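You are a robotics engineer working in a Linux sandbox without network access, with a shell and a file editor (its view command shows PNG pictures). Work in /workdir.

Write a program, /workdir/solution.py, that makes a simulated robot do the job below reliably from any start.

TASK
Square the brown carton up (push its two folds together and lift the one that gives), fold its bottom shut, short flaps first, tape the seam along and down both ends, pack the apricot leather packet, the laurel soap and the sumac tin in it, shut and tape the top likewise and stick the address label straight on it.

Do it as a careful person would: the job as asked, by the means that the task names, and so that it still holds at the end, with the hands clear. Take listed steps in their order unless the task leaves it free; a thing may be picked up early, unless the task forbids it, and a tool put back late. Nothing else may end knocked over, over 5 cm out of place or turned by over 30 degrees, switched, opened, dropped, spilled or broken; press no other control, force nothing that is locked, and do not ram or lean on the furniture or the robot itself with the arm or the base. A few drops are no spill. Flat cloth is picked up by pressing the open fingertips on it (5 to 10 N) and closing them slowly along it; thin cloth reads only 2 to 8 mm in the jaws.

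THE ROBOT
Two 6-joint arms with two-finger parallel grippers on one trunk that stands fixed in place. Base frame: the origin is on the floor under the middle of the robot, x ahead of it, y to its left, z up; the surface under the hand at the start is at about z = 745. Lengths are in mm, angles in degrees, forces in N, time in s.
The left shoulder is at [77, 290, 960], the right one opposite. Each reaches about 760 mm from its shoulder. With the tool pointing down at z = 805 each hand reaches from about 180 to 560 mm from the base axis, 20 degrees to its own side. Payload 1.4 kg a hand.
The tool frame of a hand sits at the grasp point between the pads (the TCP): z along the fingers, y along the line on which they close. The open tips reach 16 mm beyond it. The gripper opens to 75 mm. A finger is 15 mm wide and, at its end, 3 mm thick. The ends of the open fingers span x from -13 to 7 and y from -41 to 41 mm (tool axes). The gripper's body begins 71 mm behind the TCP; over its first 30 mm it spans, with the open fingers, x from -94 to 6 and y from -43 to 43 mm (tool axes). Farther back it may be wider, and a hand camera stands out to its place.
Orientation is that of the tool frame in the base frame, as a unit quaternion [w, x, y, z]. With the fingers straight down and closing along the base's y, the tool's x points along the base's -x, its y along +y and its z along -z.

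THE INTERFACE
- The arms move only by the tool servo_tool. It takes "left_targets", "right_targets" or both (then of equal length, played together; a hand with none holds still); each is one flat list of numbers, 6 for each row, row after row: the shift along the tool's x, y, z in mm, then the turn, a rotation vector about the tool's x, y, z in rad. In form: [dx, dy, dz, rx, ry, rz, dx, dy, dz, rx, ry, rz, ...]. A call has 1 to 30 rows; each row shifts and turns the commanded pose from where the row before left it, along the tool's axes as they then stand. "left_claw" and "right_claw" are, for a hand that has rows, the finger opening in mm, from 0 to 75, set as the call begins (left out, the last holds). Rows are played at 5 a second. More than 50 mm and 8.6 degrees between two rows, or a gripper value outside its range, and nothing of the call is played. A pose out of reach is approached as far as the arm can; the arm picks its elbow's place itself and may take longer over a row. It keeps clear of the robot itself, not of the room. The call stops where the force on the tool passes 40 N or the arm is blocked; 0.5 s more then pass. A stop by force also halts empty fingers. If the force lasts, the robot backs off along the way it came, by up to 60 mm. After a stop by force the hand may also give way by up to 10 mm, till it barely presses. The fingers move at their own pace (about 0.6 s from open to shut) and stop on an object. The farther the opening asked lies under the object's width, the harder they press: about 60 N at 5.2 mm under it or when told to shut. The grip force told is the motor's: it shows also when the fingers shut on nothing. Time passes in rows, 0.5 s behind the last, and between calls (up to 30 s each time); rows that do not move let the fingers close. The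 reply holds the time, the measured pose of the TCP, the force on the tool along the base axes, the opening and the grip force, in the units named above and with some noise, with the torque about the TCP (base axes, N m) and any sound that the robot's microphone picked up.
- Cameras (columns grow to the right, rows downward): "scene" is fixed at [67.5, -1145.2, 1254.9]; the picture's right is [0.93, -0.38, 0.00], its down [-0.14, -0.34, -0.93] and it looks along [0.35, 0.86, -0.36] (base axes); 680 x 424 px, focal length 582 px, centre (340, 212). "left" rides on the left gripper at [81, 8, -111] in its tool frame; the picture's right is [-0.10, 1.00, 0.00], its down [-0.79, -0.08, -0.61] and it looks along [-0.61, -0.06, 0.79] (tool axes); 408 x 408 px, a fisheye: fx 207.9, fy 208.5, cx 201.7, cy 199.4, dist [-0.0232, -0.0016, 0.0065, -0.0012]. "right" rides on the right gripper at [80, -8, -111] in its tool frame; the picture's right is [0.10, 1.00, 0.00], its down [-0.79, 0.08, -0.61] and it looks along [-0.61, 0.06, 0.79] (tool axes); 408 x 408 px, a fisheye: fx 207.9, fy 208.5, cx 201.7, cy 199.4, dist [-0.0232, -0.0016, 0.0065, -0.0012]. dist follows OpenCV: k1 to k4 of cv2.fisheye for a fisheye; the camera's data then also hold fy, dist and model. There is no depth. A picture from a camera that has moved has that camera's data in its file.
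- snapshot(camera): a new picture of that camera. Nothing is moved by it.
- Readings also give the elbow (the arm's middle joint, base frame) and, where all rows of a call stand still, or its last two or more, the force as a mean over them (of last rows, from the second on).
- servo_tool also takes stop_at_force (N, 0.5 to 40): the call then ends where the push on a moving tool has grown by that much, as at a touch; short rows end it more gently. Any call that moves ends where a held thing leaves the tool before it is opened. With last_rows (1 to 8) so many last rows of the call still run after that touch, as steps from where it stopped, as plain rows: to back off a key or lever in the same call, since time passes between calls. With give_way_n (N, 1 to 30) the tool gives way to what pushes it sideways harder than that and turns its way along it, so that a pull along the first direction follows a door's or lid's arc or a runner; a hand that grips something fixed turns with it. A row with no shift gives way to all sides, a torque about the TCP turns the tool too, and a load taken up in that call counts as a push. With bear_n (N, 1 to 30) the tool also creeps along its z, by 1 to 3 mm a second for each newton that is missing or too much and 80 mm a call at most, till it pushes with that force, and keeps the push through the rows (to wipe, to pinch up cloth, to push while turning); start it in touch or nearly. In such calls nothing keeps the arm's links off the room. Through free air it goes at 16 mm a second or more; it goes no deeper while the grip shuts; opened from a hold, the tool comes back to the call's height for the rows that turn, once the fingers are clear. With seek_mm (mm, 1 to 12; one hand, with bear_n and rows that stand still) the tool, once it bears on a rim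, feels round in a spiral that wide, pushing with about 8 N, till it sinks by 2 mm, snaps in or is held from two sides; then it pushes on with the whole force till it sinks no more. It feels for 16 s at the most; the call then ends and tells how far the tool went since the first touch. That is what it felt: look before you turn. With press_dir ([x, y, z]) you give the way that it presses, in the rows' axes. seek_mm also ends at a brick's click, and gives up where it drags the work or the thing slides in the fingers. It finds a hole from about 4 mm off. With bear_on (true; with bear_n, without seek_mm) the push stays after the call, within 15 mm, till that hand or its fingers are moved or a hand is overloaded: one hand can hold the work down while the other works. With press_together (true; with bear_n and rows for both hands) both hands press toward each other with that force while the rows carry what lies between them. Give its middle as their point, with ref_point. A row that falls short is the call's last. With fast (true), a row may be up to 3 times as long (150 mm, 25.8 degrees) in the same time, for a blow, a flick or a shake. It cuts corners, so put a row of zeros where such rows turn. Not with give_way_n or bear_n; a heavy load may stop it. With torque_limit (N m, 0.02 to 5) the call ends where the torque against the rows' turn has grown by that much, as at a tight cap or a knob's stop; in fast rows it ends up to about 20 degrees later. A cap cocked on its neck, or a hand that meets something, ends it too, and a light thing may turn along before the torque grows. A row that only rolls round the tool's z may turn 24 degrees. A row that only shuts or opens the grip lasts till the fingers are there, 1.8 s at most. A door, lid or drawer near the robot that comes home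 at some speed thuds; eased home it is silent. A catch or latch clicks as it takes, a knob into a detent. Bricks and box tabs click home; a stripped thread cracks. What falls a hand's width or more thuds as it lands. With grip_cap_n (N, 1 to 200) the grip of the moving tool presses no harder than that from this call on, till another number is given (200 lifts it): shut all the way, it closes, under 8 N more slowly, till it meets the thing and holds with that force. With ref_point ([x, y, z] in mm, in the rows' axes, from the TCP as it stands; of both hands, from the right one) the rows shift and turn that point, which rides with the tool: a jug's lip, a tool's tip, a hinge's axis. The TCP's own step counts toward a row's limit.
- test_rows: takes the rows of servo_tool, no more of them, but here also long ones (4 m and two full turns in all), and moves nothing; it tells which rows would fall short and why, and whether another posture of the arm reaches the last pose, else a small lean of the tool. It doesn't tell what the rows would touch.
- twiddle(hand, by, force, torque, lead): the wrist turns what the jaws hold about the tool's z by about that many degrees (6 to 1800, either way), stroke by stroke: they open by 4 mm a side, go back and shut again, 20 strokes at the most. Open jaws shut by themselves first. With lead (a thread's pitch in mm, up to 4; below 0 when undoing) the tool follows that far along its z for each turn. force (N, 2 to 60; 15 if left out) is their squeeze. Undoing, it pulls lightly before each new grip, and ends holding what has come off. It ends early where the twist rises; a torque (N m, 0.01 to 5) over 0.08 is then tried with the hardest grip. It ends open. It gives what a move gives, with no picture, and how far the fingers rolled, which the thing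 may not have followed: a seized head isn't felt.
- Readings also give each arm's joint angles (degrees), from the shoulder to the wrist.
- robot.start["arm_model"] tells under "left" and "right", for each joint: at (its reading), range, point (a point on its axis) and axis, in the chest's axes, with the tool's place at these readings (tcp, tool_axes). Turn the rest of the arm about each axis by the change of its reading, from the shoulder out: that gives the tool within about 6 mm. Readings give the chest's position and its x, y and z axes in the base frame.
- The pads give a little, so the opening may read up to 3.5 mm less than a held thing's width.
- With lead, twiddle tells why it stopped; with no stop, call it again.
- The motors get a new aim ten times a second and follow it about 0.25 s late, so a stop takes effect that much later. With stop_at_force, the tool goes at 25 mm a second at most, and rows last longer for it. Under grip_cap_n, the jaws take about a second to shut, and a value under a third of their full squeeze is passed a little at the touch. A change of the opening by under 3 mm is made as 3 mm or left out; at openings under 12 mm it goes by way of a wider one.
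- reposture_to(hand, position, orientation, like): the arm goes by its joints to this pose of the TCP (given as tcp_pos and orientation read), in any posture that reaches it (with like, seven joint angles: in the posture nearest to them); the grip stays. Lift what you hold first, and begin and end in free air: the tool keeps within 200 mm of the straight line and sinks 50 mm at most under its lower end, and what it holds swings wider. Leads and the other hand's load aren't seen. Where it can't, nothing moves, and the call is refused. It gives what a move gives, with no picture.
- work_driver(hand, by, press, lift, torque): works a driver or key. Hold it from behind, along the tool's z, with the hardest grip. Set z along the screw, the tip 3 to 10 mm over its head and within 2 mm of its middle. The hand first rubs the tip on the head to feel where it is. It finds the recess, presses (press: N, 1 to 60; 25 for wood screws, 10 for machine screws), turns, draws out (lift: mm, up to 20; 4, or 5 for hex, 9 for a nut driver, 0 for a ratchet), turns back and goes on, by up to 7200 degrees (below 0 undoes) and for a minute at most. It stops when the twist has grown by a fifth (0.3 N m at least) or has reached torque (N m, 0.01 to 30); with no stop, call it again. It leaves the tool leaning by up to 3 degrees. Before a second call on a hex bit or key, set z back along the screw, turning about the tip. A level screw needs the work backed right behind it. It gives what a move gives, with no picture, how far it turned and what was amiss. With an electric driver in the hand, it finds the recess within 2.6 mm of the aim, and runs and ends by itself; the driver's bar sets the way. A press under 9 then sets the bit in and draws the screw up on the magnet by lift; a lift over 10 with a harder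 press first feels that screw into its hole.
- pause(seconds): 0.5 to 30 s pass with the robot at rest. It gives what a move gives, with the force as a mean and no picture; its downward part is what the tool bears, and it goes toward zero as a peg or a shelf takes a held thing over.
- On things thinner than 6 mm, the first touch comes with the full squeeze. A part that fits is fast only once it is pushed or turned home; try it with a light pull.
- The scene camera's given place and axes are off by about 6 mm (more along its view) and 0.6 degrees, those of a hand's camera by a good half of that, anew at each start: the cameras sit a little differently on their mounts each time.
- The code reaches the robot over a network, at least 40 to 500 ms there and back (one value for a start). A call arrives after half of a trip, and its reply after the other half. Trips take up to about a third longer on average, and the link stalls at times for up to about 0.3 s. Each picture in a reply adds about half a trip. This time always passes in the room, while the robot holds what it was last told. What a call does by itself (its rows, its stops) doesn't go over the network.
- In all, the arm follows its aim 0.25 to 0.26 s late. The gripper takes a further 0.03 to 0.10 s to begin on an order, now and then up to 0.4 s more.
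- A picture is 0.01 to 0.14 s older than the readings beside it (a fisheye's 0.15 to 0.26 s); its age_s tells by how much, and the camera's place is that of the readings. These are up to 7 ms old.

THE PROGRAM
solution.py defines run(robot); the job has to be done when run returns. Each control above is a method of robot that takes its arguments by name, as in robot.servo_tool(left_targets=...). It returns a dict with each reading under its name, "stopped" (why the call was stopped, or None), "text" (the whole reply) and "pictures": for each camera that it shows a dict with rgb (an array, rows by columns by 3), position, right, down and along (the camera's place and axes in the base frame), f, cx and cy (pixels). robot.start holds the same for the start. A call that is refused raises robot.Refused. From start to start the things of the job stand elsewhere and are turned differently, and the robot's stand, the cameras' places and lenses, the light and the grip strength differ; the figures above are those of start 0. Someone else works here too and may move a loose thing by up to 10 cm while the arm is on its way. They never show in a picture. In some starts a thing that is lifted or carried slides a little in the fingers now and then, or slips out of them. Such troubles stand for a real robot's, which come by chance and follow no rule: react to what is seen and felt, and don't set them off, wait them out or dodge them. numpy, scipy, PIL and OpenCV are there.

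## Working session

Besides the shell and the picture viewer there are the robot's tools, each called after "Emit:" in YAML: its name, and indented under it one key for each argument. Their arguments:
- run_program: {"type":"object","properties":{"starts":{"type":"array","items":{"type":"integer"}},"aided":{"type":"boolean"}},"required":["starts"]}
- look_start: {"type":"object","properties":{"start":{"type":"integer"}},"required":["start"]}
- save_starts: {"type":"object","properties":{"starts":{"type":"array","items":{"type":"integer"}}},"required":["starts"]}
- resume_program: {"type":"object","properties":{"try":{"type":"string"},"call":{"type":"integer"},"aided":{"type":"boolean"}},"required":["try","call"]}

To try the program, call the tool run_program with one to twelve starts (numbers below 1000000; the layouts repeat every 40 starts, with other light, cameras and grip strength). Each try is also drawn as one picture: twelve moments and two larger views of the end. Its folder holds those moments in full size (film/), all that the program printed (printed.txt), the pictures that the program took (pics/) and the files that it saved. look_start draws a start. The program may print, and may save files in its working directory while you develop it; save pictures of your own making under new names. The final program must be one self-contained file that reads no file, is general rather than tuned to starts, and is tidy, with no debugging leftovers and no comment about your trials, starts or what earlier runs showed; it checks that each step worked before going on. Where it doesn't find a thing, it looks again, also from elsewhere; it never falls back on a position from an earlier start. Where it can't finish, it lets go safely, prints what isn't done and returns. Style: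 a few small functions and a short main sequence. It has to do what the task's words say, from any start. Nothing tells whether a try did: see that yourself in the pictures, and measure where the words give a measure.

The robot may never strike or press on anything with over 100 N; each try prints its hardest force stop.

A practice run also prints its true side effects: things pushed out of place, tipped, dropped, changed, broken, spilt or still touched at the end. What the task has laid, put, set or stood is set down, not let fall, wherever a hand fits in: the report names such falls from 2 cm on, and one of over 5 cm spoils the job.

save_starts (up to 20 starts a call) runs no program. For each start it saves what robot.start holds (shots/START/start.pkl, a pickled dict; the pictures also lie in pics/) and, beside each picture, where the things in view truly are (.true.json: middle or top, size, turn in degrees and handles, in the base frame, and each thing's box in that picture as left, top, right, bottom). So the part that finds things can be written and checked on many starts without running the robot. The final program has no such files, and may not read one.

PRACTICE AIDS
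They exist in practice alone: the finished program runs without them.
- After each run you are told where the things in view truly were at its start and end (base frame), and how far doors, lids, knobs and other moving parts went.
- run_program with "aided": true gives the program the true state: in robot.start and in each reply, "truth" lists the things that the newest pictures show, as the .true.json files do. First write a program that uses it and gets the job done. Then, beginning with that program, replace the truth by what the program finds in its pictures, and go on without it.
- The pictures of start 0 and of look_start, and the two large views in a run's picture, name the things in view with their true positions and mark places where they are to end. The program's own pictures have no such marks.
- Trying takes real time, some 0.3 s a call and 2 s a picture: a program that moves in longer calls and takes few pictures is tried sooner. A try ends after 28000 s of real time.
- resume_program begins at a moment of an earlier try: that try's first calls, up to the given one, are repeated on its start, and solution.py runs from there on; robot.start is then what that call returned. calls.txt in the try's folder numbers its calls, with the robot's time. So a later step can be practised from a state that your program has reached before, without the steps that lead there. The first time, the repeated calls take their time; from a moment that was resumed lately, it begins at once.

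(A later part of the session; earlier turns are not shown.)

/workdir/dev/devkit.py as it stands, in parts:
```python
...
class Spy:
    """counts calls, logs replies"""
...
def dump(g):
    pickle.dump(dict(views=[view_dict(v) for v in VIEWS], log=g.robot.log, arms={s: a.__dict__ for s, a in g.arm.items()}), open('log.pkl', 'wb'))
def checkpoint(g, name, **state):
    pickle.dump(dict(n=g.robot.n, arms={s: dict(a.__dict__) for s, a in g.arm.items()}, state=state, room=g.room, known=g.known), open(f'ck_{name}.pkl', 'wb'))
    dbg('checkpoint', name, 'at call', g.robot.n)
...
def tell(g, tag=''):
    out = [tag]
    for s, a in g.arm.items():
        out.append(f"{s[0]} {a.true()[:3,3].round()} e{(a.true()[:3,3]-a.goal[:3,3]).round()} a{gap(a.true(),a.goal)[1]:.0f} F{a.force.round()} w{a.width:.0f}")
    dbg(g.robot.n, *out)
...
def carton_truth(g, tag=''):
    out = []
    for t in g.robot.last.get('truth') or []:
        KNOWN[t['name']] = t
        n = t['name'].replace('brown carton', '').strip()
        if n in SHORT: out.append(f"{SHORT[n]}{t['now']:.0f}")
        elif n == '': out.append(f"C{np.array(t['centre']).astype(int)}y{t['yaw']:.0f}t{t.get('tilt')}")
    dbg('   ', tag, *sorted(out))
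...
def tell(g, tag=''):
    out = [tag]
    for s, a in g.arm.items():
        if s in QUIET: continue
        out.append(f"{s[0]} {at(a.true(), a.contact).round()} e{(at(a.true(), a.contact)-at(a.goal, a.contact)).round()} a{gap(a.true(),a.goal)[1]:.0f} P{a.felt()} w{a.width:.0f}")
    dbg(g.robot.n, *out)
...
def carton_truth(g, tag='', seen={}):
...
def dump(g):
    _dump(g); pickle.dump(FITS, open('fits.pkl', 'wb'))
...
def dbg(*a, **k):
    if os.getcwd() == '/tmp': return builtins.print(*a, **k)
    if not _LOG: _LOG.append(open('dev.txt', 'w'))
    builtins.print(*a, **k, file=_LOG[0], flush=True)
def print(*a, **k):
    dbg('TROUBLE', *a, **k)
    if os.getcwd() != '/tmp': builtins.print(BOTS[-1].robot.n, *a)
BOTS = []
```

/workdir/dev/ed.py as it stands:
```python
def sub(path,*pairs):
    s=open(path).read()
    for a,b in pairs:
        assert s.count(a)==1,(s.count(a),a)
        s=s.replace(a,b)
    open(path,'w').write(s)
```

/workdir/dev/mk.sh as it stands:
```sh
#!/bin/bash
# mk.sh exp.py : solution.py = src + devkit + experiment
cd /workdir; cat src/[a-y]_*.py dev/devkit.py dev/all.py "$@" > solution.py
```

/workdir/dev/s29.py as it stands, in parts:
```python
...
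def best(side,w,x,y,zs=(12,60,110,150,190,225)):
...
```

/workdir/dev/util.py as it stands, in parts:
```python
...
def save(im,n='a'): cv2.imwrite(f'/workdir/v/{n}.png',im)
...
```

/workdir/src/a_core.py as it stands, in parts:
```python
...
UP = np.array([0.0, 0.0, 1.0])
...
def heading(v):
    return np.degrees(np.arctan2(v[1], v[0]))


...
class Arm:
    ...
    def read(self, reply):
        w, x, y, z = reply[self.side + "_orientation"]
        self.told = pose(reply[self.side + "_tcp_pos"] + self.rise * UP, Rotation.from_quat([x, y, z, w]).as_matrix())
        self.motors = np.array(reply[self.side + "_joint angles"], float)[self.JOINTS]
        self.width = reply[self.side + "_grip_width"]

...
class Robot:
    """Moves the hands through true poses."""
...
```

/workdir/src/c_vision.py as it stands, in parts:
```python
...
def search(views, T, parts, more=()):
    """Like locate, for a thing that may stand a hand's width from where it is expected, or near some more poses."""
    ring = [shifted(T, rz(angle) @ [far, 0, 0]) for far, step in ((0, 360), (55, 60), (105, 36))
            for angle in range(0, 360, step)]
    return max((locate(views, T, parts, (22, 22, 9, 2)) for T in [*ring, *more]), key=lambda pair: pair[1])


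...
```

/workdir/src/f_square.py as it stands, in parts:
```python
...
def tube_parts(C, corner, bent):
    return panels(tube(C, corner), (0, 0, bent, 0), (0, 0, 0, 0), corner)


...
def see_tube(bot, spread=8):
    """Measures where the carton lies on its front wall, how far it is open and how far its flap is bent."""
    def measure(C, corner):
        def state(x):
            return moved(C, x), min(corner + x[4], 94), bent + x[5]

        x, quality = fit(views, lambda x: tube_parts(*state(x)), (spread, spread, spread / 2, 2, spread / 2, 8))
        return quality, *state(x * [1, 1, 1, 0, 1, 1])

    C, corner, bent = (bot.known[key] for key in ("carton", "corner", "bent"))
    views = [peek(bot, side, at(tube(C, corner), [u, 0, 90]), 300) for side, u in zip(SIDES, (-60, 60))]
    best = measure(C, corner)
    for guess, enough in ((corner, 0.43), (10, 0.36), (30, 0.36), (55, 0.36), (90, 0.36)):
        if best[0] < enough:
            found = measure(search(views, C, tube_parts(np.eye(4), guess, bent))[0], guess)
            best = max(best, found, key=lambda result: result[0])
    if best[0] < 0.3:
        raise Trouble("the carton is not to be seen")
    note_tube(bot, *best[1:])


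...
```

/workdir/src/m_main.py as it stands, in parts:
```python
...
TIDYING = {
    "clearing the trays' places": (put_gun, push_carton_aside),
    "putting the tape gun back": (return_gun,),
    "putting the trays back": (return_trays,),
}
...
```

View /workdir/runs/100_start1191/film.png

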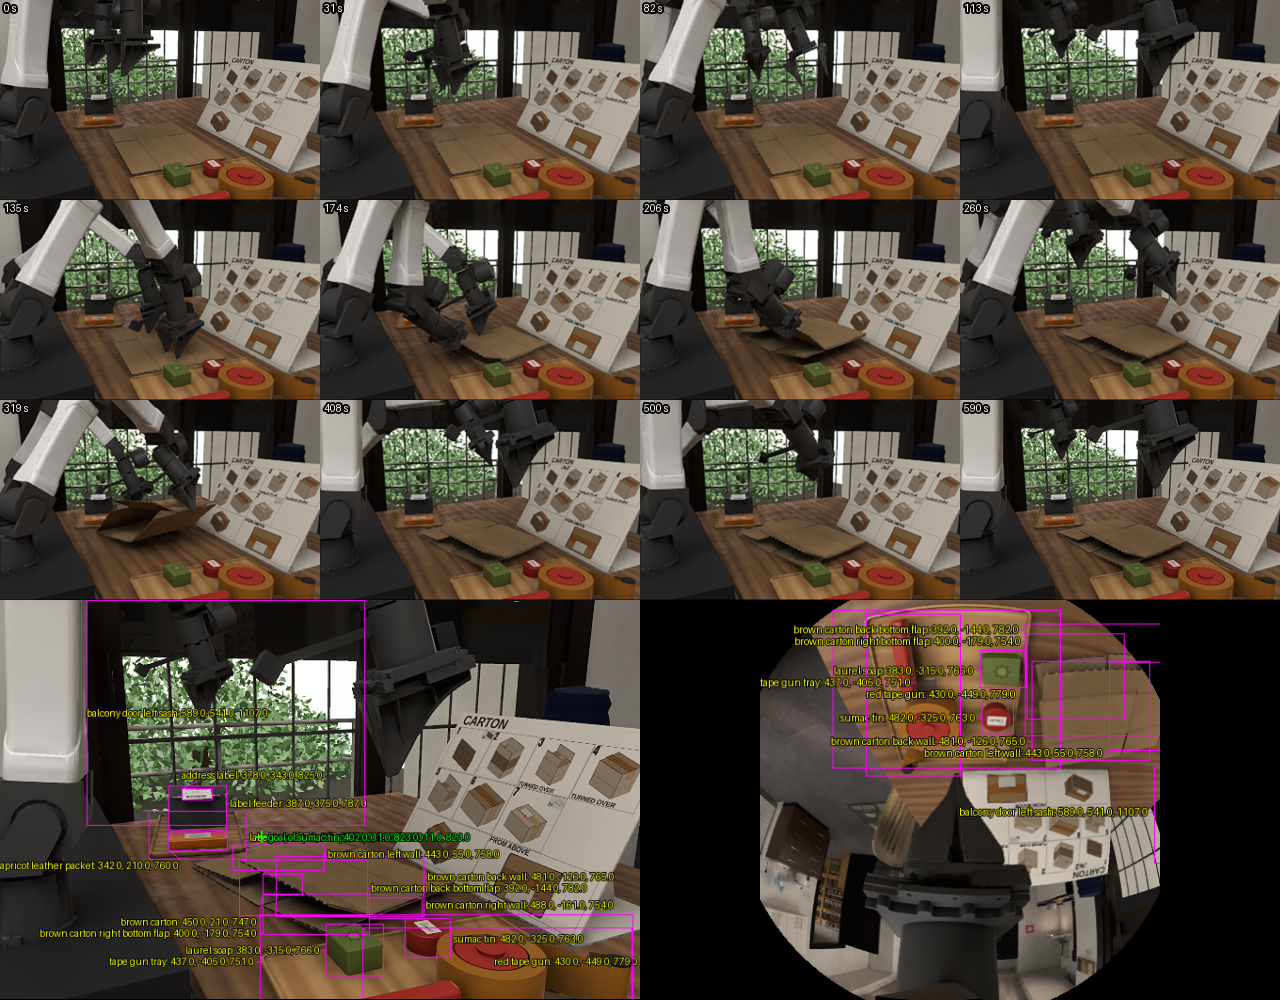

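```bash
cd /workdir; sed -n '84,182p' runs/100_start1191/calls.txt | cut -c1-110 | awk '{printf "%s | ", $0} NR%3==0{print ""}' | head -40; cat runs/100_start1191/pics/192_left.json | tr -d ' \n' | cut -c1-500; echo; cat dev/e40.py; cat dev/util.py | head -70; grep -n "lifted\|floor\| over \|ck\|done" runs/097_start1120/dev.txt | head -12 | cut -c1-200
```

```text
84 175.3 s servo_tool | 85 177.1 s servo_tool | 86 179.0 s servo_tool | 
87 181.2 s servo_tool | 88 182.8 s servo_tool | 89 184.4 s servo_tool | 
90 186.1 s servo_tool | 91 187.7 s servo_tool | 92 189.4 s servo_tool | 
93 190.8 s servo_tool | 94 192.4 s servo_tool | 95 194.0 s servo_tool | 
96 195.4 s servo_tool | 97 197.6 s servo_tool | 98 199.4 s servo_tool | 
99 201.4 s servo_tool | 100 203.4 s servo_tool | 101 206.1 s servo_tool | 
102 207.7 s servo_tool | 103 209.3 s servo_tool | 104 211.9 s servo_tool | 
105 212.0 s snapshot | 106 215.4 s servo_tool | 107 215.5 s snapshot | 
108 218.4 s servo_tool | 109 219.8 s servo_tool | 110 221.7 s servo_tool | 
111 223.9 s servo_tool | 112 225.5 s servo_tool | 113 226.5 s servo_tool | 
114 228.0 s servo_tool | 115 229.8 s servo_tool | 116 232.0 s servo_tool | 
117 234.2 s servo_tool | 118 236.7 s servo_tool | 119 238.5 s servo_tool | 
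120 240.9 s servo_tool | 121 242.9 s servo_tool | 122 245.3 s servo_tool | 
123 247.5 s servo_tool | 124 252.1 s pause | 125 255.5 s servo_tool | 
126 256.5 s servo_tool | 127 260.0 s servo_tool | 128 260.1 s snapshot | 
129 262.8 s servo_tool | 130 262.9 s snapshot | 131 286.2 s servo_tool | 
132 288.1 s servo_tool | 133 288.9 s servo_tool | 134 290.9 s servo_tool | 
135 292.5 s servo_tool | 136 295.5 s servo_tool | 137 296.3 s servo_tool | 
138 297.1 s servo_tool | 139 300.3 s servo_tool | 140 300.4 s snapshot | 
141 302.9 s servo_tool | 142 303.7 s reposture_to | 143 303.8 s snapshot | 
144 306.7 s servo_tool | 145 308.5 s servo_tool | 146 310.8 s servo_tool | 
147 312.6 s servo_tool | 148 313.6 s servo_tool | 149 315.2 s servo_tool | 
150 317.0 s servo_tool | 151 319.2 s servo_tool | 152 321.4 s servo_tool | 
153 323.8 s servo_tool | 154 325.6 s servo_tool | 155 328.0 s servo_tool | 
156 330.0 s servo_tool | 157 332.5 s servo_tool | 158 334.7 s servo_tool | 
159 339.3 s pause | 160 342.7 s servo_tool | 161 343.7 s servo_tool | 
162 347.2 s servo_tool | 163 347.3 s snapshot | 164 349.8 s servo_tool | 
165 349.9 s snapshot | 166 364.6 s servo_tool | 167 371.6 s servo_tool | 
168 373.6 s servo_tool | 169 375.4 s servo_tool | 170 376.2 s reposture_to | 
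171 378.1 s servo_tool | 172 381.2 s servo_tool | 173 382.0 s servo_tool | 
174 385.5 s servo_tool | 175 386.3 s servo_tool | 176 390.4 s servo_tool | 
177 391.6 s servo_tool | 178 397.4 s servo_tool | 179 398.2 s servo_tool | 
180 399.0 s servo_tool | 181 402.8 s servo_tool | 182 402.9 s snapshot | 
{"position":[268.3,67.7,1077.5],"right":[0.7963,0.6044,0.0215],"down":[0.3069,-0.4344,0.8468],"along":[0.5212,-0.6677,-0.5314],"f":207.9,"cx":201.7,"cy":199.4,"fy":208.5,"dist":[-0.0232,-0.0016,0.0065,-0.0012],"model":"fisheye","age_s":0.202}

_persist, _run, _count = persist, run, itertools.count()
def persist(g, step):
    global VERBOSE
    BOTS.append(g); VERBOSE = False
    ok = _persist(g, step); k = next(_count)
    if ok: checkpoint(g, f'{k}_{step.__name__}'); tell(g); carton_truth(g)
    else: print('GAVE UP', step.__name__)
    return ok
def run(robot):
    try:
        _run(Spy(robot))
    finally: dump(BOTS[-1])
import sys,json,glob,os
for _f in sorted(glob.glob('/workdir/src/[a-y]_*.py')): exec(compile(open(_f).read(),_f,'exec'))
import pickle,traceback
dbg=print
np.set_printoptions(precision=1, suppress=True, linewidth=200)
def start(st): return pickle.load(open(f'/workdir/shots/{st%40}/start.pkl','rb'))
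def truth(st):
    T={}
    for c in ('scene','left','right'):
        for t in json.load(open(f'/workdir/shots/{st%40}/pics/000_{c}.true.json'))['things']: T[t['name']]=t
    return T
def line(im,v,A,B,f=1,col=(0,255,0)):
    uv=(v.pixels(np.linspace(A,B,20))+.5)*f-.5
    cv2.polylines(im,[np.round(np.clip(uv,-5000,5000)*16).astype(np.int32)],False,col,1,cv2.LINE_AA,4)
def big(v,f): return cv2.resize(v.rgb[:,:,::-1],None,fx=f,fy=f,interpolation=cv2.INTER_CUBIC if f>=1 else cv2.INTER_AREA)
def grid(ims,n):
    h=max(i.shape[0] for i in ims); w=max(i.shape[1] for i in ims)
    ims=[cv2.copyMakeBorder(i,0,h-i.shape[0],0,w-i.shape[1],0) for i in ims]
    while len(ims)%n: ims.append(ims[0]*0)
    return np.vstack([np.hstack(ims[i:i+n]) for i in range(0,len(ims),n)])
def lastrun(k=-1): return sorted(glob.glob('/workdir/runs/*_start*'),key=lambda s:(int(s.split('/')[-1].split('_')[0]),os.path.getmtime(s)))[k]
def fix_arm(a):
    a.twist = np.zeros((6, 4, 4)); a.twist[:, :3, :3] = np.cross(np.eye(3), a.axis[:, None]); a.twist[:, :3, 3] = np.cross(a.point, a.axis)
    a.load = getattr(a, 'load', []); a.rise = getattr(a, 'rise', 0.); a.tint = getattr(a, 'tint', np.array([.24, .36, 4.58]))
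def fakebot(st=14):
    return Robot(type('S',(),dict(start=start(st))))
def load(d=None):
    d=d or lastrun()
    if not d.startswith('/'): d=sorted(glob.glob('/workdir/runs/'+d+'*'))[0]
    L=pickle.load(open(d+'/log.pkl','rb'));arms={}
    for s in SIDES: arms[s]=Arm.__new__(Arm);arms[s].__dict__.update(L['arms'][s]);fix_arm(arms[s])
    V=[]
    for x in L['views']:
        v=View.__new__(View);v.__dict__.update(x);v.arm=arms.get(x['arm']);v.balls=getattr(v,'balls',[]);v.covered=getattr(v,'covered',[]);V.append(v)
    return V,arms,L['log']
def label(im,t):
    im=np.ascontiguousarray(im);cv2.putText(im,str(t),(4,16),0,.55,(0,0,0),3);cv2.putText(im,str(t),(4,16),0,.55,(0,255,255),1);return im
def ortho(v,B,x0,x1,y0,y1,z,res=.5,step=20):
    X,Y=np.meshgrid(np.arange(x0,x1,res),np.arange(y1,y0,-res))
    im=cv2.remap(np.ascontiguousarray(v.rgb[:,:,::-1]),v.pixels(at(B,np.dstack([X,Y,X*0+z]))).astype(np.float32),None,cv2.INTER_CUBIC)
    for x in range(int(np.ceil(x0/step))*step,x1,step):
        for y in range(int(np.ceil(y0/step))*step,y1,step): cv2.circle(im,(int((x-x0)/res),int((y1-y)/res)),2 if x%100==0 and y%100==0 else 1,(255,255,0),-1)
        cv2.putText(im,str(x),(int((x-x0)/res)-10,10),0,.35,(255,255,255))
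    for y in range(int(np.ceil(y0/step))*step,y1,step): cv2.putText(im,str(y),(0,int((y1-y)/res)+4),0,.35,(255,255,255))
    return im
def save(im,n='a'): cv2.imwrite(f'/workdir/v/{n}.png',im)
def sheet(d=None,n=4,crop=(100,60,560,424),f=.8,sel=None,name='a'):
    V,_,_=load(d);ims=[]
    for v in (V if sel is None else V[sel]):
        if v.arm is None: im=v.rgb[crop[1]:crop[3],crop[0]:crop[2],::-1]
        else: im=v.rgb[:crop[3]-crop[1],:,::-1]
        ims.append(label(cv2.resize(im,None,fx=f,fy=f,interpolation=cv2.INTER_AREA if f<1 else cv2.INTER_CUBIC),f"{v.n} {getattr(v,'tag','')}"))
    save(grid(ims,n),name)
def mosaic(V,x0,x1,y0,y1,z,res=1.,step=50):
    X,Y=np.meshgrid(np.arange(x0,x1,res),np.arange(y1,y0,-res)); st=[]
    for v in V:
        if v.arm is None: continue
        uv=v.pixels(np.dstack([X,Y,X*0+z])).astype(np.float32)
        im=cv2.remap(v.rgb,uv,None,cv2.INTER_CUBIC).astype(np.float32); im[cv2.remap(v.clear(),uv,None,cv2.INTER_NEAREST)==0]=np.nan; st.append(im)
    import warnings; warnings.simplefilter('ignore')
    im=np.nan_to_num(np.nanmedian(np.array(st),0)).astype(np.uint8)[:,:,::-1].copy()
    for x in range(int(np.ceil(x0/step))*step,x1,step):
        for y in range(int(np.ceil(y0/step))*step,y1,step): cv2.circle(im,(int((x-x0)/res),int((y1-y)/res)),1,(255,255,0),-1)
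        cv2.putText(im,str(x),(int((x-x0)/res)-10,10),0,.35,(255,255,255))
    for y in range(int(np.ceil(y0/step))*step,y1,step): cv2.putText(im,str(y),(0,int((y1-y)/res)+4),0,.35,(255,255,255))
    return im
STS=[0,1,5,8,9,11,14,18,21,33,35,37]
def alltruth(st,V=()):
    T=truth(st)
    for v in V:
1:{'carton': [1.28, 0.48], 'soap': [1.09, 0.59], 'tin': [1.16, 0.57], 'packet': [1.09, 0.46], 'label': [1.1, 0.55], 'gun': [1.37, 0.56]}
3:checkpoint 0_survey at call 36
5:      soap[ 343 -368  766]y-74t0 B178 Bb0 Bt0 C[400 -17 747]y-79t0 Fb0 L2 Lb0 Lt0 R2 Rt-0 acket[465 384 760]y-177t0 c tin[ 440 -346  763]y-78t0 eeder[475 213 787]y-177t0 label[473 246 825]y-177t0
14:checkpoint 1_make_room at call 61
18:checkpoint 2_rack_gun at call 67
26:checkpoint 3_hook_flap at call 108
29:119 lifted l [315.  30. 777.] e[ 0. -2.  1.] a1 P[ 2.7 -5.  -6.8] w0 r [ 351. -154.  903.] e[ 3. -2.  3.] a3 P[-0.8  3.8  2.2] w3
31:checkpoint 4_lift_wall at call 126
34:floor 2.8923029779322444
35:144 over l [334.  81. 951.] e[ 1. -1.  2.] a0 P[ 0.3 -0.3 -1. ] w0 r [ 467. -161.  847.] e[  1. -12.  16.] a3 P[ 1.5  2.  -8.6] w0
37:checkpoint 5_push_folds at call 150
41:checkpoint 6_stand_up at call 174
```

```bash
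cd /workdir; python3 - <<'E'
from PIL import Image
n='126_left 128_right 153_left 155_right 166_left 170_right 192_left 194_right'.split()
o=Image.new('RGB',(4*340,2*300))
for i,k in enumerate(n): o.paste(Image.open(f'runs/100_start1191/pics/{k}.png').crop((34,0,374,300)),(i%4*340,i//4*300))
o.save('v/a.png')
E
sed -n 1,22p runs/097_start1120/dev.txt | cut -c1-220
```

```text
{'carton': [1.28, 0.48], 'soap': [1.09, 0.59], 'tin': [1.16, 0.57], 'packet': [1.09, 0.46], 'label': [1.1, 0.55], 'gun': [1.37, 0.56]}
edge -628 184
checkpoint 0_survey at call 36
36  l [377.  62. 959.] e[0. 0. 0.] a0 P[ 0.1  0.1 -0. ] w75 r [ 446. -175.  966.] e[0. 0. 0.] a0 P[-0.1 -0.2  0.2] w75
      soap[ 343 -368  766]y-74t0 B178 Bb0 Bt0 C[400 -17 747]y-79t0 Fb0 L2 Lb0 Lt0 R2 Rt-0 acket[465 384 760]y-177t0 c tin[ 440 -346  763]y-78t0 eeder[475 213 787]y-177t0 label[473 246 825]y-177t0
roomy [447.2 -44.3] -81.0 5 now -113
rim [ -8.  122.   19.2] [ 0.6 -0.  -0.8]
49 rim l [ 380.  368. 1003.] e[1. 1. 2.] a0 P[ 0.1 -0.  -0.7] w0 r [ 376. -326.  766.] e[-0. -0.  2.] a1 P[ 0.6  0.  -3.8] w4
      soap[ 345 -369  766]y-74t0 Rb-0 c tin[ 442 -347  763]y-78t0 e gun[ 433 -482  779]y12t0
52 slid l [ 380.  369. 1003.] e[1. 1. 2.] a0 P[ 0.1 -0.  -0.7] w0 r [ 379. -365.  766.] e[3. 1. 2.] a1 P[-0.2 -3.4  0. ] w4
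      soap[ 351 -408  766]y-73t0 c tin[ 448 -383  763]y-77t0 e gun[ 441 -518  779]y13t0
54 slid l [ 380.  369. 1004.] e[1. 1. 2.] a0 P[ 0.1 -0.  -0.7] w0 r [ 379. -365.  766.] e[6. 2. 4.] a2 P[-0.1 -3.6 -1.3] w4
gun tray [ 414.4 -481.3  738.5] 11.0 0.66
checkpoint 1_make_room at call 61
61  l [ 380.  369. 1004.] e[1. 1. 3.] a1 P[ 0.1 -0.  -0.7] w0 r [ 408. -479.  941.] e[ 0.  2. -2.] a1 P[ 0.1 -0.4  0.9] w20
      soap[ 350 -408  766]y-72t0
gun [ 452.1 -509.   748.3] 13.0 1.38 0.6
checkpoint 2_rack_gun at call 67
67  l [ 380.  369. 1004.] e[1. 1. 3.] a1 P[ 0.1 -0.  -0.9] w0 r [ 441. -501.  883.] e[-1.  1.  0.] a0 P[ 0.1 -0.  -0.3] w50
flat [394.9 -26.1] -81.0 1.15 0.53
roomy [405.  -40.1] -61.0 20 now -116
flat [400.2 -42.7] -64.0 1.24 0.52
```

View /workdir/v/a.png

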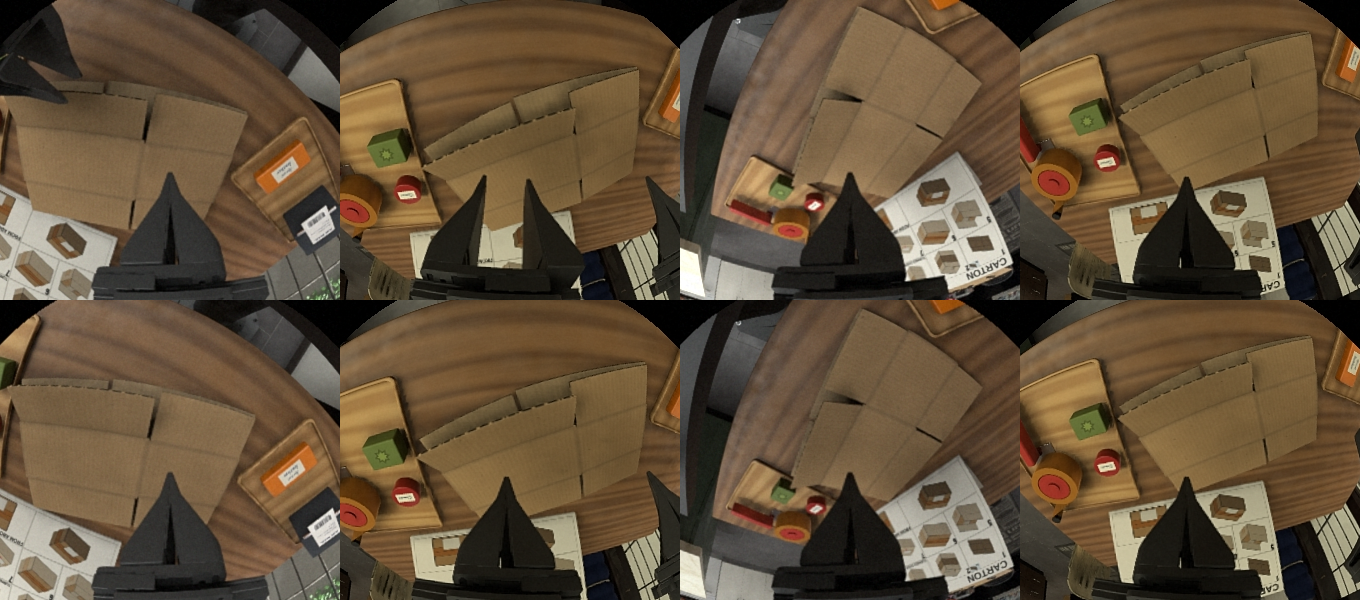

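```bash
cd /workdir; sed -n 29,40p runs/097_start1120/dev.txt | cut -c1-230; grep -n "def carton_truth" -A12 dev/*.py | cut -c1-220 | head -20; grep -n "def checkpoint" -A14 dev/devkit.py | cut -c1-220;  sed -n '/def ckbot/,$p' dev/util.py; python3 - <<'E'
import glob,re
out=[]
for f in sorted(glob.glob('runs/09[013457]_*/dev.txt')+glob.glob('runs/089_*/dev.txt')):
    L=open(f).read().split('\n')
    def ang(l):
        m=re.search(r' [LR](\d+) ',l+' ') ; 
        if m: return int(m.group(1))
        m=re.search(r' B(\d+) ',l+' '); return 180-int(m.group(1)) if m else None
    li=[ang(L[i+1]) for i,l in enumerate(L) if ' lifted ' in l]
    af=[ang(L[i+2]) for i,l in enumerate(L) if 'checkpoint 4_' in l]
    tr=[l[8:40] for l in L if l.startswith('TROUBLE lift') or l.startswith('TROUBLE push_f')]
    out.append(f"{f[5:8]}/{f[14:-8]}:{li}{af}{tr or ''}")
print(' '.join(out))
E
```

```text
119 lifted l [315.  30. 777.] e[ 0. -2.  1.] a1 P[ 2.7 -5.  -6.8] w0 r [ 351. -154.  903.] e[ 3. -2.  3.] a3 P[-0.8  3.8  2.2] w3
     B137 Bb-41 C[408 -32 751]y-60t2 L43 R43
checkpoint 4_lift_wall at call 126
126  l [302. -59. 934.] e[ 1. -1. -1.] a0 P[-0.  -0.1 -0.4] w0 r [ 335. -217.  937.] e[-1. -0.  2.] a0 P[ 0.4  0.3 -1.8] w30
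     B165 Bb-28 C[408 -33 747]y-60t0 L15 R15
floor 2.8923029779322444
144 over l [334.  81. 951.] e[ 1. -1.  2.] a0 P[ 0.3 -0.3 -1. ] w0 r [ 467. -161.  847.] e[  1. -12.  16.] a3 P[ 1.5  2.  -8.6] w0
     B45 C[ 467 -112  747]y-59t0 L135 R135
checkpoint 5_push_folds at call 150
150  l [324. -77. 995.] e[-1.  2. -1.] a0 P[-0.1  0.5  1.4] w0 r [ 363. -236. 1000.] e[-0. -3.  3.] a0 P[ 0.5  0.5 -2.2] w0
     B88 Bb-27 C[ 466 -112  747]y-59t0 L92 R92
box [0.436, 0.248]
dev/devkit.py:69:def carton_truth(g, tag=''):
dev/devkit.py-70-    out = []
dev/devkit.py-71-    for t in g.robot.last.get('truth') or []:
dev/devkit.py-72-        KNOWN[t['name']] = t
dev/devkit.py-73-        n = t['name'].replace('brown carton', '').strip()
dev/devkit.py-74-        if n in SHORT: out.append(f"{SHORT[n]}{t['now']:.0f}")
dev/devkit.py-75-        elif n == '': out.append(f"C{np.array(t['centre']).astype(int)}y{t['yaw']:.0f}t{t.get('tilt')}")
dev/devkit.py-76-    dbg('   ', tag, *sorted(out))
dev/devkit.py-77-def snap(g, tag='', cams=('scene',)):
dev/devkit.py-78-    for c in cams: v = g.look(c); v.tag = tag
dev/devkit.py-79-    tell(g, tag); carton_truth(g)
dev/devkit.py-80-def tip_at(g, s, x=-1.0, y=0.0): return at(g.arm[s].true(), [x, y, 16])
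dev/devkit.py-81-
--
dev/devkit.py:93:def carton_truth(g, tag='', seen={}):
dev/devkit.py-94-    out = []
dev/devkit.py-95-    for t in g.robot.last.get('truth') or []:
dev/devkit.py-96-        KNOWN[t['name']] = t
dev/devkit.py-97-        n = t['name'].replace('brown carton', '').strip()
dev/devkit.py-98-        if n in SHORT: k, s = SHORT[n], f"{t['now']:.0f}"
47:def checkpoint(g, name, **state):
48-    pickle.dump(dict(n=g.robot.n, arms={s: dict(a.__dict__) for s, a in g.arm.items()}, state=state, room=g.room, known=g.known), open(f'ck_{name}.pkl', 'wb'))
49-    dbg('checkpoint', name, 'at call', g.robot.n)
50-def fix_arm(a):
51-    a.twist = np.zeros((6, 4, 4)); a.twist[:, :3, :3] = np.cross(np.eye(3), a.axis[:, None]); a.twist[:, :3, 3] = np.cross(a.point, a.axis)
52-    a.unsure = getattr(a, 'unsure', False); a.thing = getattr(a, 'thing', None); a.load = getattr(a, 'load', []); a.rise = getattr(a, 'rise', 0.); a.tint = getattr(a, 'tint', np.array([.24, .36, 4.58]))
53-def restore(robot, path):
54-    d = pickle.load(open(path, 'rb')); g = Robot.__new__(Robot); g.robot = Spy(robot); g.robot.n = d['n']; g.reply = robot.start; g.arm = {}; g.heard = ''; g.tries = 0
55-    g.room = Robot(robot).room if 'arm_model' in robot.start else Robot(type('S', (), dict(start=pickle.load(open('/workdir/shots/0/start.pkl', 'rb'))))).room
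56-    g.room.update(d.get('room', {})); g.known = d.get('known', {})
57-    for s in SIDES:
58-        g.arm[s] = Arm.__new__(Arm); g.arm[s].push = np.zeros(3); g.arm[s].sense = np.zeros(6); g.arm[s].carry(); g.arm[s].__dict__.update(d['arms'][s])
59-        fix_arm(g.arm[s])
60-        if 'aim' not in d['arms'][s]: g.arm[s].aim = g.arm[s].aim_for(g.arm[s].row())
61-    return g, d['state']
def ckbot(path,st=14):
    bot=fakebot(st); d=pickle.load(open(glob.glob('/workdir/runs/'+path+'*.pkl')[0],'rb')); bot.room.update(d['room']); bot.known=d['known']
    for s in SIDES: bot.arm[s].__dict__.update(d['arms'][s]); fix_arm(bot.arm[s])
    return bot
def why(bot,side,poses):
    arm=bot.arm[side]; out=[]; q=None
    for T in poses:
        q,miss=arm.reach(T) if q is None else arm.ik(T,q)
        c,r=arm.balls(q[None]); d={n:int((bot.spaces(c,set(bot.room)-{n})-r).min()) for n in bot.room}
        lo,hi=arm.limits(); m=np.minimum(q-lo,hi-q)
        out.append((round(miss),{k:v for k,v in d.items() if v<12},int(m.argmin()),int(m.min())))
    return out
089/159:[44][15] 089/181:[35][11] 089/235:[41][14] 089/65:[44][15] 089/68:[40][13] 089/69:[46][16] 089/70:[46][16] 089/72:[42][14] 089/74:[43][15] 089/76:[35][11] 089/83:[43][15] 089/87:[41][14] 090/105:[45][16] 090/113:[38][13] 090/120:[44][15] 090/121:[44][15] 090/128:[39][13] 090/132:[43][14] 090/169:[38][13] 090/171:[35][11] 090/186:[40][13] 090/197:[32][10] 090/221:[36][12] 090/86:[36][12] 091/118:[42][14] 091/130:[39][13] 091/168:[36][12] 091/261:[36][11] 091/42:[40][14] 091/44:[39][13] 091/45:[41][14] 091/56:[41][14] 091/58:[44][15] 091/59:[46][16] 091/67:[38][13] 091/93:[41][14] 093/1012:[43][15] 093/1013:[40][14] 093/1014:[36][12] 093/1015:[39][13] 093/1016:[42][14] 093/1017:[44][15] 093/1020:[36][12] 093/1022:[41][14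] 093/1023:[36][12] 093/1024:[42][14] 093/1035:[43][14] 093/1039:[43][14] 094/1017:[46][16] 094/1022:[45][15] 094/1023:[39][13] 094/1041:[37][13] 094/1049:[41][14] 094/1051:[38][12] 094/1066:[41][14] 094/1073:[44][15] 094/1077:[][None] 094/181:[34][11] 094/43:[46][16] 094/65:[40][13] 095/1022:[39][13] 095/1051:[44][15] 095/1077:[36][11] 095/1082:[43][15] 095/1085:[39][13] 095/1088:[36][12] 095/1091:[38][13] 095/1099:[44][15] 095/1101:[33][10] 095/1106:[42][14] 095/1113:[46][16] 095/43:[42][14] 097/1077:[43][14] 097/1113:[44][15] 097/1120:[43][15] 097/1124:[38][13] 097/1127:[35][12] 097/1129:[42][15] 097/1132:[38][12] 097/1135:[40][14] 097/1138:[46][16] 097/1145:[40][14] 097/1150:[43][15] 097/1159:[39][13]
```

```bash
cd /workdir/dev; python3 - <<'E'
from ed import sub
sub('../src/f_square.py',
('''    for guess, enough in ((corner, 0.43), (10, 0.36), (30, 0.36), (55, 0.36), (90, 0.36)):
        if best[0] < enough:
            found = measure(search(views, C, tube_parts(np.eye(4), guess, bent))[0], guess)
''','''    dbg("tube", round(best[0], 3), best[1][:2, 3], round(heading(best[1][:3, 0])), np.array(best[2:]))
    for guess in (corner, 10, 30, 55, 90):
        if best[0] < 0.43:
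            found = measure(search(views, C, tube_parts(np.eye(4), guess, bent))[0], guess)
            dbg("  guess", round(guess), round(found[0], 3), found[1][:2, 3], np.array(found[2:]))
'''))
E
cat > e52.py <<'E'

_persist, _run, _count = persist, run, itertools.count()
STEPS = dict(list(STEPS.items())[:2]); TIDYING = {}
_push, _fold, _move = push_folds, at_left_fold, Robot.move
MODE = dict(spoil=False, log=False, plain=False)
def at_left_fold(C, u, z, lean, v=0):
    return _fold(C, u, z + 25 * MODE['spoil'], lean, v)
def _logged(g, *a, **k):
    r = _move(g, *a, **k)
    if MODE['log']: tell(g); carton_truth(g)
    return r
Robot.move = _logged
def push_folds(g):
    MODE.update(spoil=not MODE['plain'] and g.tries == 0, log=True)
    try: _push(g)
    finally: MODE.update(spoil=False, log=False)
STEPS["squaring the carton up"] = (hook_flap, lift_wall, push_folds, stand_up)
def persist(g, step):
    global VERBOSE
    BOTS.append(g); VERBOSE = False
    ok = _persist(g, step); k = next(_count)
    if k == 0: MODE['plain'] = np.linalg.norm(g.known['packet'][:2, 3] - [342, 209]) < 14
    if ok: checkpoint(g, f'{k}_{step.__name__}'); tell(g); carton_truth(g)
    else: print('GAVE UP', step.__name__)
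    return ok
def run(robot):
    try:
        _run(Spy(robot))
    finally: dump(BOTS[-1])
E
cd ..; dev/mk.sh dev/e52.py; python3 -c "import solution"
```

```text
(no output)
```

Emit:
run_program:
  starts: [1191,31,14,26]
  aided: true

```text
start 1191: the program ran to its end; ended at 415 s after 199 calls; force stops 0; side effects: none; picture: runs/101_start1191/film.png
truly, at the start (base frame, mm): apricot leather packet middle [342.0, 209.0, 760.0], turned -15.0 degrees; brown carton inside top [407.0, -6.0, 823.0], turned -97.0 degrees; laurel soap middle [383.0, -315.0, 766.0], turned -93.0 degrees; sumac tin middle [482.0, -325.0, 763.0], turned -97.0 degrees; address label middle [379.0, 342.0, 825.0], turned -15.0 degrees; brown carton back bottom flap middle [346.0, -150.0, 756.0], turned to 0.0 degrees (shut 90.0, open 0.0); brown carton right bottom flap middle [346.0, -185.0, 749.0], turned to -0.0 degrees (shut 90.0, open 0.0); brown carton back wall middle [439.0, -161.0, 756.0], turned to 178.0 degrees (shut 90.0, open 0.0); brown carton left bottom flap middle [371.0, 34.0, 753.0], turned to 0.0 degrees (shut 90.0, open 0.0); brown carton right wall middle [435.0, -196.0, 749.0], turned to 2.0 degrees (shut 90.0, open 0.0); label tray middle [367.0, 300.0, 751.0], turned -15.0 degrees; brown carton front bottom flap middle [363.0, -1.0, 747.0], turned to 0.0 degrees (shut 90.0, open 0.0); label feeder middle [387.0, 373.0, 787.0], turned -15.0 degrees; brown carton left wall middle [461.0, 23.0, 753.0], turned to 2.0 degrees (shut 90.0, open 0.0); brown carton back top flap middle [532.0, -171.0, 756.0], turned to 0.0 degrees (shut 90.0, open 0.0); brown carton right top flap middle [524.0, -206.0, 749.0], turned to -0.0 degrees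 (shut 90.0, open 0.0)
truly, at the end (base frame, mm): brown carton middle [413.0, -156.0, 876.0], turned 12.0 degrees; apricot leather packet middle [342.0, 209.0, 760.0], turned -15.0 degrees; brown carton inside top [397.0, -81.0, 926.0], turned 12.0 degrees; laurel soap middle [383.0, -315.0, 766.0], turned -93.0 degrees; sumac tin middle [482.0, -325.0, 763.0], turned -97.0 degrees; address label middle [378.0, 342.0, 825.0], turned -15.0 degrees; label feeder middle [387.0, 374.0, 787.0], turned -15.0 degrees; brown carton front bottom flap middle [413.0, -156.0, 970.0], turned to 0.0 degrees (shut 90.0, open 0.0); red tape gun middle [430.0, -449.0, 779.0], turned -7.0 degrees; tape gun tray middle [437.0, -405.0, 751.0], turned -97.0 degrees; label tray middle [367.0, 301.0, 751.0], turned -15.0 degrees; balcony door left sash middle [589.0, 541.0, 1107.0], slid to 0.0 (shut 0.0, open 600.0); brown carton left bottom flap middle [289.0, -103.0, 966.0], turned to 0.0 degrees (shut 90.0, open 0.0); brown carton front top flap middle [413.0, -156.0, 783.0], turned to 0.9 degrees (shut 90.0, open 0.0); brown carton left wall middle [289.0, -103.0, 876.0], turned to 89.1 degrees (shut 90.0, open 0.0); brown carton right bottom flap middle [508.0, -58.0, 966.0], turned to -0.1 degrees (shut 90.0, open 0.0)
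truly, parts that move: brown carton back bottom flap turns from 90 (shut) to 0 (open) degrees: 0 at the start, -58.7 to 0 on the way, -27 at the end; brown carton right bottom flap turns from 90 (shut) to 0 (open) degrees: -0 at the start, -0.1 to -0 on the way, -0.1 at the end; brown carton back wall turns from 90 (shut) to 0 (open) degrees: 178 at the start, 45 to 178 on the way, 90.9 at the end; brown carton left bottom flap turns from 90 (shut) to 0 (open) degrees: 0 at the start, 0 to 0 on the way, 0 at the end; brown carton right wall turns from 90 (shut) to 0 (open) degrees: 2 at the start, 2 to 135 on the way, 89.1 at the end; brown carton front bottom flap turns from 90 (shut) to 0 (open) degrees: 0 at the start, 0 to 0 on the way, 0 at the end; brown carton left wall turns from 90 (shut) to 0 (open) degrees: 2 at the start, 2 to 135 on the way, 89.1 at the end; brown carton back top flap turns from 90 (shut) to 0 (open) degrees: 0 at the start, -0.5 to 0 on the way, -0.5 at the end
131 push_folds: the carton is not square
199 Done.

start 31: the program ran to its end; ended at 408 s after 197 calls; force stops 0; side effects: none; picture: runs/101_start31/film.png
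truly, at the start (base frame, mm): apricot leather packet middle [342.0, 209.0, 760.0], turned -15.0 degrees; brown carton inside top [407.0, -6.0, 823.0], turned -97.0 degrees; laurel soap middle [383.0, -315.0, 766.0], turned -93.0 degrees; sumac tin middle [482.0, -325.0, 763.0], turned -97.0 degrees; address label middle [379.0, 342.0, 825.0], turned -15.0 degrees; brown carton back bottom flap middle [346.0, -150.0, 756.0], turned to 0.0 degrees (shut 90.0, open 0.0); brown carton left bottom flap middle [371.0, 34.0, 753.0], turned to 0.0 degrees (shut 90.0, open 0.0); brown carton back wall middle [439.0, -161.0, 756.0], turned to 178.0 degrees (shut 90.0, open 0.0); brown carton front bottom flap middle [363.0, -1.0, 747.0], turned to 0.0 degrees (shut 90.0, open 0.0); brown carton left wall middle [461.0, 23.0, 753.0], turned to 2.0 degrees (shut 90.0, open 0.0); label tray middle [367.0, 300.0, 751.0], turned -15.0 degrees; brown carton back top flap middle [532.0, -171.0, 756.0], turned to 0.0 degrees (shut 90.0, open 0.0); label feeder middle [387.0, 373.0, 787.0], turned -15.0 degrees; tape gun tray middle [437.0, -405.0, 751.0], turned -97.0 degrees; brown carton left top flap middle [550.0, 13.0, 753.0], turned to 0.0 degrees (shut 90.0, open 0.0); red tape gun middle [430.0, -449.0, 779.0], turned -7.0 degrees
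truly, at the end (base frame, mm): brown carton middle [418.0, -162.0, 876.0], turned 11.0 degrees; apricot leather packet middle [342.0, 209.0, 760.0], turned -15.0 degrees; brown carton inside top [403.0, -87.0, 926.0], turned 11.0 degrees; laurel soap middle [383.0, -315.0, 766.0], turned -93.0 degrees; sumac tin middle [482.0, -325.0, 763.0], turned -97.0 degrees; address label middle [378.0, 342.0, 825.0], turned -15.0 degrees; label feeder middle [387.0, 374.0, 787.0], turned -15.0 degrees; brown carton front bottom flap middle [418.0, -162.0, 970.0], turned to 0.0 degrees (shut 90.0, open 0.0); red tape gun middle [430.0, -450.0, 779.0], turned -7.0 degrees; tape gun tray middle [437.0, -406.0, 751.0], turned -97.0 degrees; label tray middle [367.0, 301.0, 751.0], turned -15.0 degrees; brown carton left bottom flap middle [295.0, -108.0, 966.0], turned to 0.0 degrees (shut 90.0, open 0.0); balcony door left sash middle [589.0, 541.0, 1107.0], slid to 0.0 (shut 0.0, open 600.0); brown carton left wall middle [295.0, -108.0, 876.0], turned to 88.4 degrees (shut 90.0, open 0.0); brown carton front top flap middle [418.0, -162.0, 783.0], turned to 0.6 degrees (shut 90.0, open 0.0); brown carton right bottom flap middle [514.0, -65.0, 966.0], turned to 1.4 degrees (shut 90.0, open 0.0)
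truly, parts that move: brown carton back bottom flap turns from 90 (shut) to 0 (open) degrees: 0 at the start, -61.3 to 0 on the way, -28.3 at the end; brown carton left bottom flap turns from 90 (shut) to 0 (open) degrees: 0 at the start, 0 to 0 on the way, 0 at the end; brown carton back wall turns from 90 (shut) to 0 (open) degrees: 178 at the start, 45 to 178 on the way, 91.6 at the end; brown carton front bottom flap turns from 90 (shut) to 0 (open) degrees: 0 at the start, 0 to 0 on the way, 0 at the end; brown carton left wall turns from 90 (shut) to 0 (open) degrees: 2 at the start, 2 to 135 on the way, 88.4 at the end; brown carton back top flap turns from 90 (shut) to 0 (open) degrees: 0 at the start, -0.3 to 0 on the way, -0.3 at the end; brown carton left top flap turns from 90 (shut) to 0 (open) degrees: 0 at the start, 0 to 0 on the way, 0 at the end; brown carton front top flap turns from 90 (shut) to 0 (open) degrees: 0 at the start, 0 to 0.6 on the way, 0.6 at the end
131 push_folds: the carton is not square
197 Done.

start 14: the program ran to its end; ended at 660 s after 257 calls; force stops 0; side effects: none; picture: runs/101_start14/film.png
truly, at the start (base frame, mm): apricot leather packet middle [402.0, 390.0, 760.0], turned -170.0 degrees; brown carton inside top [446.0, -24.0, 823.0], turned -90.0 degrees; laurel soap middle [360.0, -362.0, 766.0], turned -90.0 degrees; sumac tin middle [460.0, -366.0, 763.0], turned -94.0 degrees; address label middle [427.0, 255.0, 825.0], turned -170.0 degrees; brown carton back bottom flap middle [402.0, -174.0, 756.0], turned to 0.0 degrees (shut 90.0, open 0.0); brown carton right bottom flap middle [406.0, -209.0, 749.0], turned to -0.0 degrees (shut 90.0, open 0.0); brown carton left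 bottom flap middle [406.0, 11.0, 753.0], turned to 0.0 degrees (shut 90.0, open 0.0); label feeder middle [433.0, 222.0, 787.0], turned -170.0 degrees; brown carton front bottom flap middle [402.0, -24.0, 747.0], turned to 0.0 degrees (shut 90.0, open 0.0); brown carton back wall middle [496.0, -173.0, 756.0], turned to 178.0 degrees (shut 90.0, open 0.0); brown carton right wall middle [496.0, -209.0, 749.0], turned to 2.0 degrees (shut 90.0, open 0.0); brown carton left wall middle [495.0, 12.0, 753.0], turned to 2.0 degrees (shut 90.0, open 0.0); label tray middle [420.0, 297.0, 751.0], turned -170.0 degrees; brown carton back top flap middle [590.0, -173.0, 756.0], turned to 0.0 degrees (shut 90.0, open 0.0); brown carton right top flap middle [586.0, -208.0, 749.0], turned to -0.0 degrees (shut 90.0, open 0.0)
truly, at the end (base frame, mm): brown carton middle [418.0, -141.0, 876.0], turned 14.0 degrees; apricot leather packet middle [402.0, 392.0, 760.0], turned -170.0 degrees; brown carton inside top [399.0, -67.0, 926.0], turned 14.0 degrees; laurel soap middle [360.0, -362.0, 766.0], turned -90.0 degrees; sumac tin middle [460.0, -366.0, 763.0], turned -94.0 degrees; address label middle [427.0, 256.0, 825.0], turned -170.0 degrees; brown carton front bottom flap middle [418.0, -141.0, 970.0], turned to 0.0 degrees (shut 90.0, open 0.0); red tape gun middle [416.0, -493.0, 779.0], turned -4.0 degrees; label tray middle [419.0, 299.0, 751.0], turned -170.0 degrees; tape gun tray middle [420.0, -449.0, 751.0], turned -94.0 degrees; label feeder middle [433.0, 224.0, 787.0], turned -170.0 degrees; brown carton left bottom flap middle [292.0, -93.0, 966.0], turned to 0.9 degrees (shut 90.0, open 0.0); balcony door left sash middle [589.0, 541.0, 1107.0], slid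 to 0.0 (shut 0.0, open 600.0); brown carton front top flap middle [418.0, -141.0, 783.0], turned to 0.4 degrees (shut 90.0, open 0.0); brown carton left wall middle [292.0, -93.0, 876.0], turned to 89.0 degrees (shut 90.0, open 0.0); brown carton right bottom flap middle [509.0, -40.0, 966.0], turned to -0.1 degrees (shut 90.0, open 0.0)
truly, parts that move: brown carton back bottom flap turns from 90 (shut) to 0 (open) degrees: 0 at the start, -61.7 to 0.3 on the way, -30.6 at the end; brown carton right bottom flap turns from 90 (shut) to 0 (open) degrees: -0 at the start, -0.1 to -0 on the way, -0.1 at the end; brown carton left bottom flap turns from 90 (shut) to 0 (open) degrees: 0 at the start, -0.1 to 4.1 on the way, 0.9 at the end; brown carton front bottom flap turns from 90 (shut) to 0 (open) degrees: 0 at the start, -0.2 to 0.4 on the way, 0 at the end; brown carton back wall turns from 90 (shut) to 0 (open) degrees: 178 at the start, 45 to 178 on the way, 91 at the end; brown carton right wall turns from 90 (shut) to 0 (open) degrees: 2 at the start, 2 to 135 on the way, 89 at the end; brown carton left wall turns from 90 (shut) to 0 (open) degrees: 2 at the start, 2 to 135 on the way, 89 at the end; brown carton back top flap turns from 90 (shut) to 0 (open) degrees: 0 at the start, -0.4 to 0 on the way, -0.4 at the end
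117 push_folds: the carton is not square
154 push_folds: the carton is not square
192 push_folds: the carton is not square
257 Done.

start 26: the program ran to its end; ended at 465 s after 216 calls; force stops 0; side effects: none; picture: runs/101_start26/film.png
truly, at the start (base frame, mm): apricot leather packet middle [477.0, 382.0, 760.0], turned -157.0 degrees; brown carton inside top [400.0, 2.0, 823.0], turned -90.0 degrees; laurel soap middle [385.0, -317.0, 766.0], turned -93.0 degrees; sumac tin middle [485.0, -326.0, 763.0], turned -97.0 degrees; address label middle [531.0, 255.0, 825.0], turned -157.0 degrees; brown carton left bottom flap middle [360.0, 37.0, 753.0], turned to 0.0 degrees (shut 90.0, open 0.0); brown carton back bottom flap middle [356.0, -148.0, 756.0], turned to 0.0 degrees (shut 90.0, open 0.0); brown carton front bottom flap middle [356.0, 2.0, 747.0], turned to 0.0 degrees (shut 90.0, open 0.0); brown carton right bottom flap middle [360.0, -183.0, 749.0], turned to -0.0 degrees (shut 90.0, open 0.0); brown carton left wall middle [450.0, 37.0, 753.0], turned to 2.0 degrees (shut 90.0, open 0.0); brown carton back wall middle [450.0, -148.0, 756.0], turned to 178.0 degrees (shut 90.0, open 0.0); label feeder middle [543.0, 225.0, 787.0], turned -157.0 degrees; brown carton right wall middle [450.0, -183.0, 749.0], turned to 2.0 degrees (shut 90.0, open 0.0); brown carton left top flap middle [540.0, 37.0, 753.0], turned to 0.0 degrees (shut 90.0, open 0.0); label tray middle [514.0, 295.0, 751.0], turned -157.0 degrees; brown carton back top flap middle [544.0, -148.0, 756.0], turned to 0.0 degrees (shut 90.0, open 0.0)
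truly, at the end (base frame, mm): brown carton middle [400.0, -158.0, 876.0], turned 11.0 degrees; brown carton inside top [386.0, -83.0, 926.0], turned 11.0 degrees; laurel soap middle [386.0, -357.0, 766.0], turned -92.0 degrees; sumac tin middle [486.0, -366.0, 763.0], turned -96.0 degrees; brown carton front bottom flap middle [400.0, -158.0, 970.0], turned to 0.1 degrees (shut 90.0, open 0.0); red tape gun middle [435.0, -491.0, 779.0], turned -6.0 degrees; tape gun tray middle [442.0, -447.0, 751.0], turned -96.0 degrees; label tray middle [514.0, 295.0, 751.0], turned -157.0 degrees; balcony door left sash middle [589.0, 541.0, 1107.0], slid to 0.0 (shut 0.0, open 600.0); label feeder middle [543.0, 225.0, 787.0], turned -157.0 degrees; brown carton left bottom flap middle [277.0, -103.0, 966.0], turned to 0.0 degrees (shut 90.0, open 0.0); brown carton front top flap middle [400.0, -158.0, 783.0], turned to 0.3 degrees (shut 90.0, open 0.0); brown carton left wall middle [277.0, -103.0, 876.0], turned to 89.1 degrees (shut 90.0, open 0.0); brown carton right bottom flap middle [497.0, -62.0, 966.0], turned to -0.1 degrees (shut 90.0, open 0.0); brown carton back bottom flap middle [371.0, 11.0, 966.0], turned to -27.7 degrees (shut 90.0, open 0.0); brown carton left top flap middle [278.0, -103.0, 787.0], turned to 1.1 degrees (shut 90.0, open 0.0)
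truly, parts that move: brown carton left bottom flap turns from 90 (shut) to 0 (open) degrees: 0 at the start, 0 to 0 on the way, 0 at the end; brown carton back bottom flap turns from 90 (shut) to 0 (open) degrees: 0 at the start, -58.7 to 0 on the way, -27.7 at the end; brown carton front bottom flap turns from 90 (shut) to 0 (open) degrees: 0 at the start, 0 to 0.1 on the way, 0.1 at the end; brown carton right bottom flap turns from 90 (shut) to 0 (open) degrees: -0 at the start, -0.1 to -0 on the way, -0.1 at the end; brown carton left wall turns from 90 (shut) to 0 (open) degrees: 2 at the start, 2 to 135 on the way, 89.1 at the end; brown carton back wall turns from 90 (shut) to 0 (open) degrees: 178 at the start, 45 to 178 on the way, 90.9 at the end; brown carton right wall turns from 90 (shut) to 0 (open) degrees: 2 at the start, 2 to 135 on the way, 89.1 at the end; brown carton left top flap turns from 90 (shut) to 0 (open) degrees: 0 at the start, -0.4 to 3 on the way, 1.1 at the end
150 push_folds: the carton is not square
216 Done.
```

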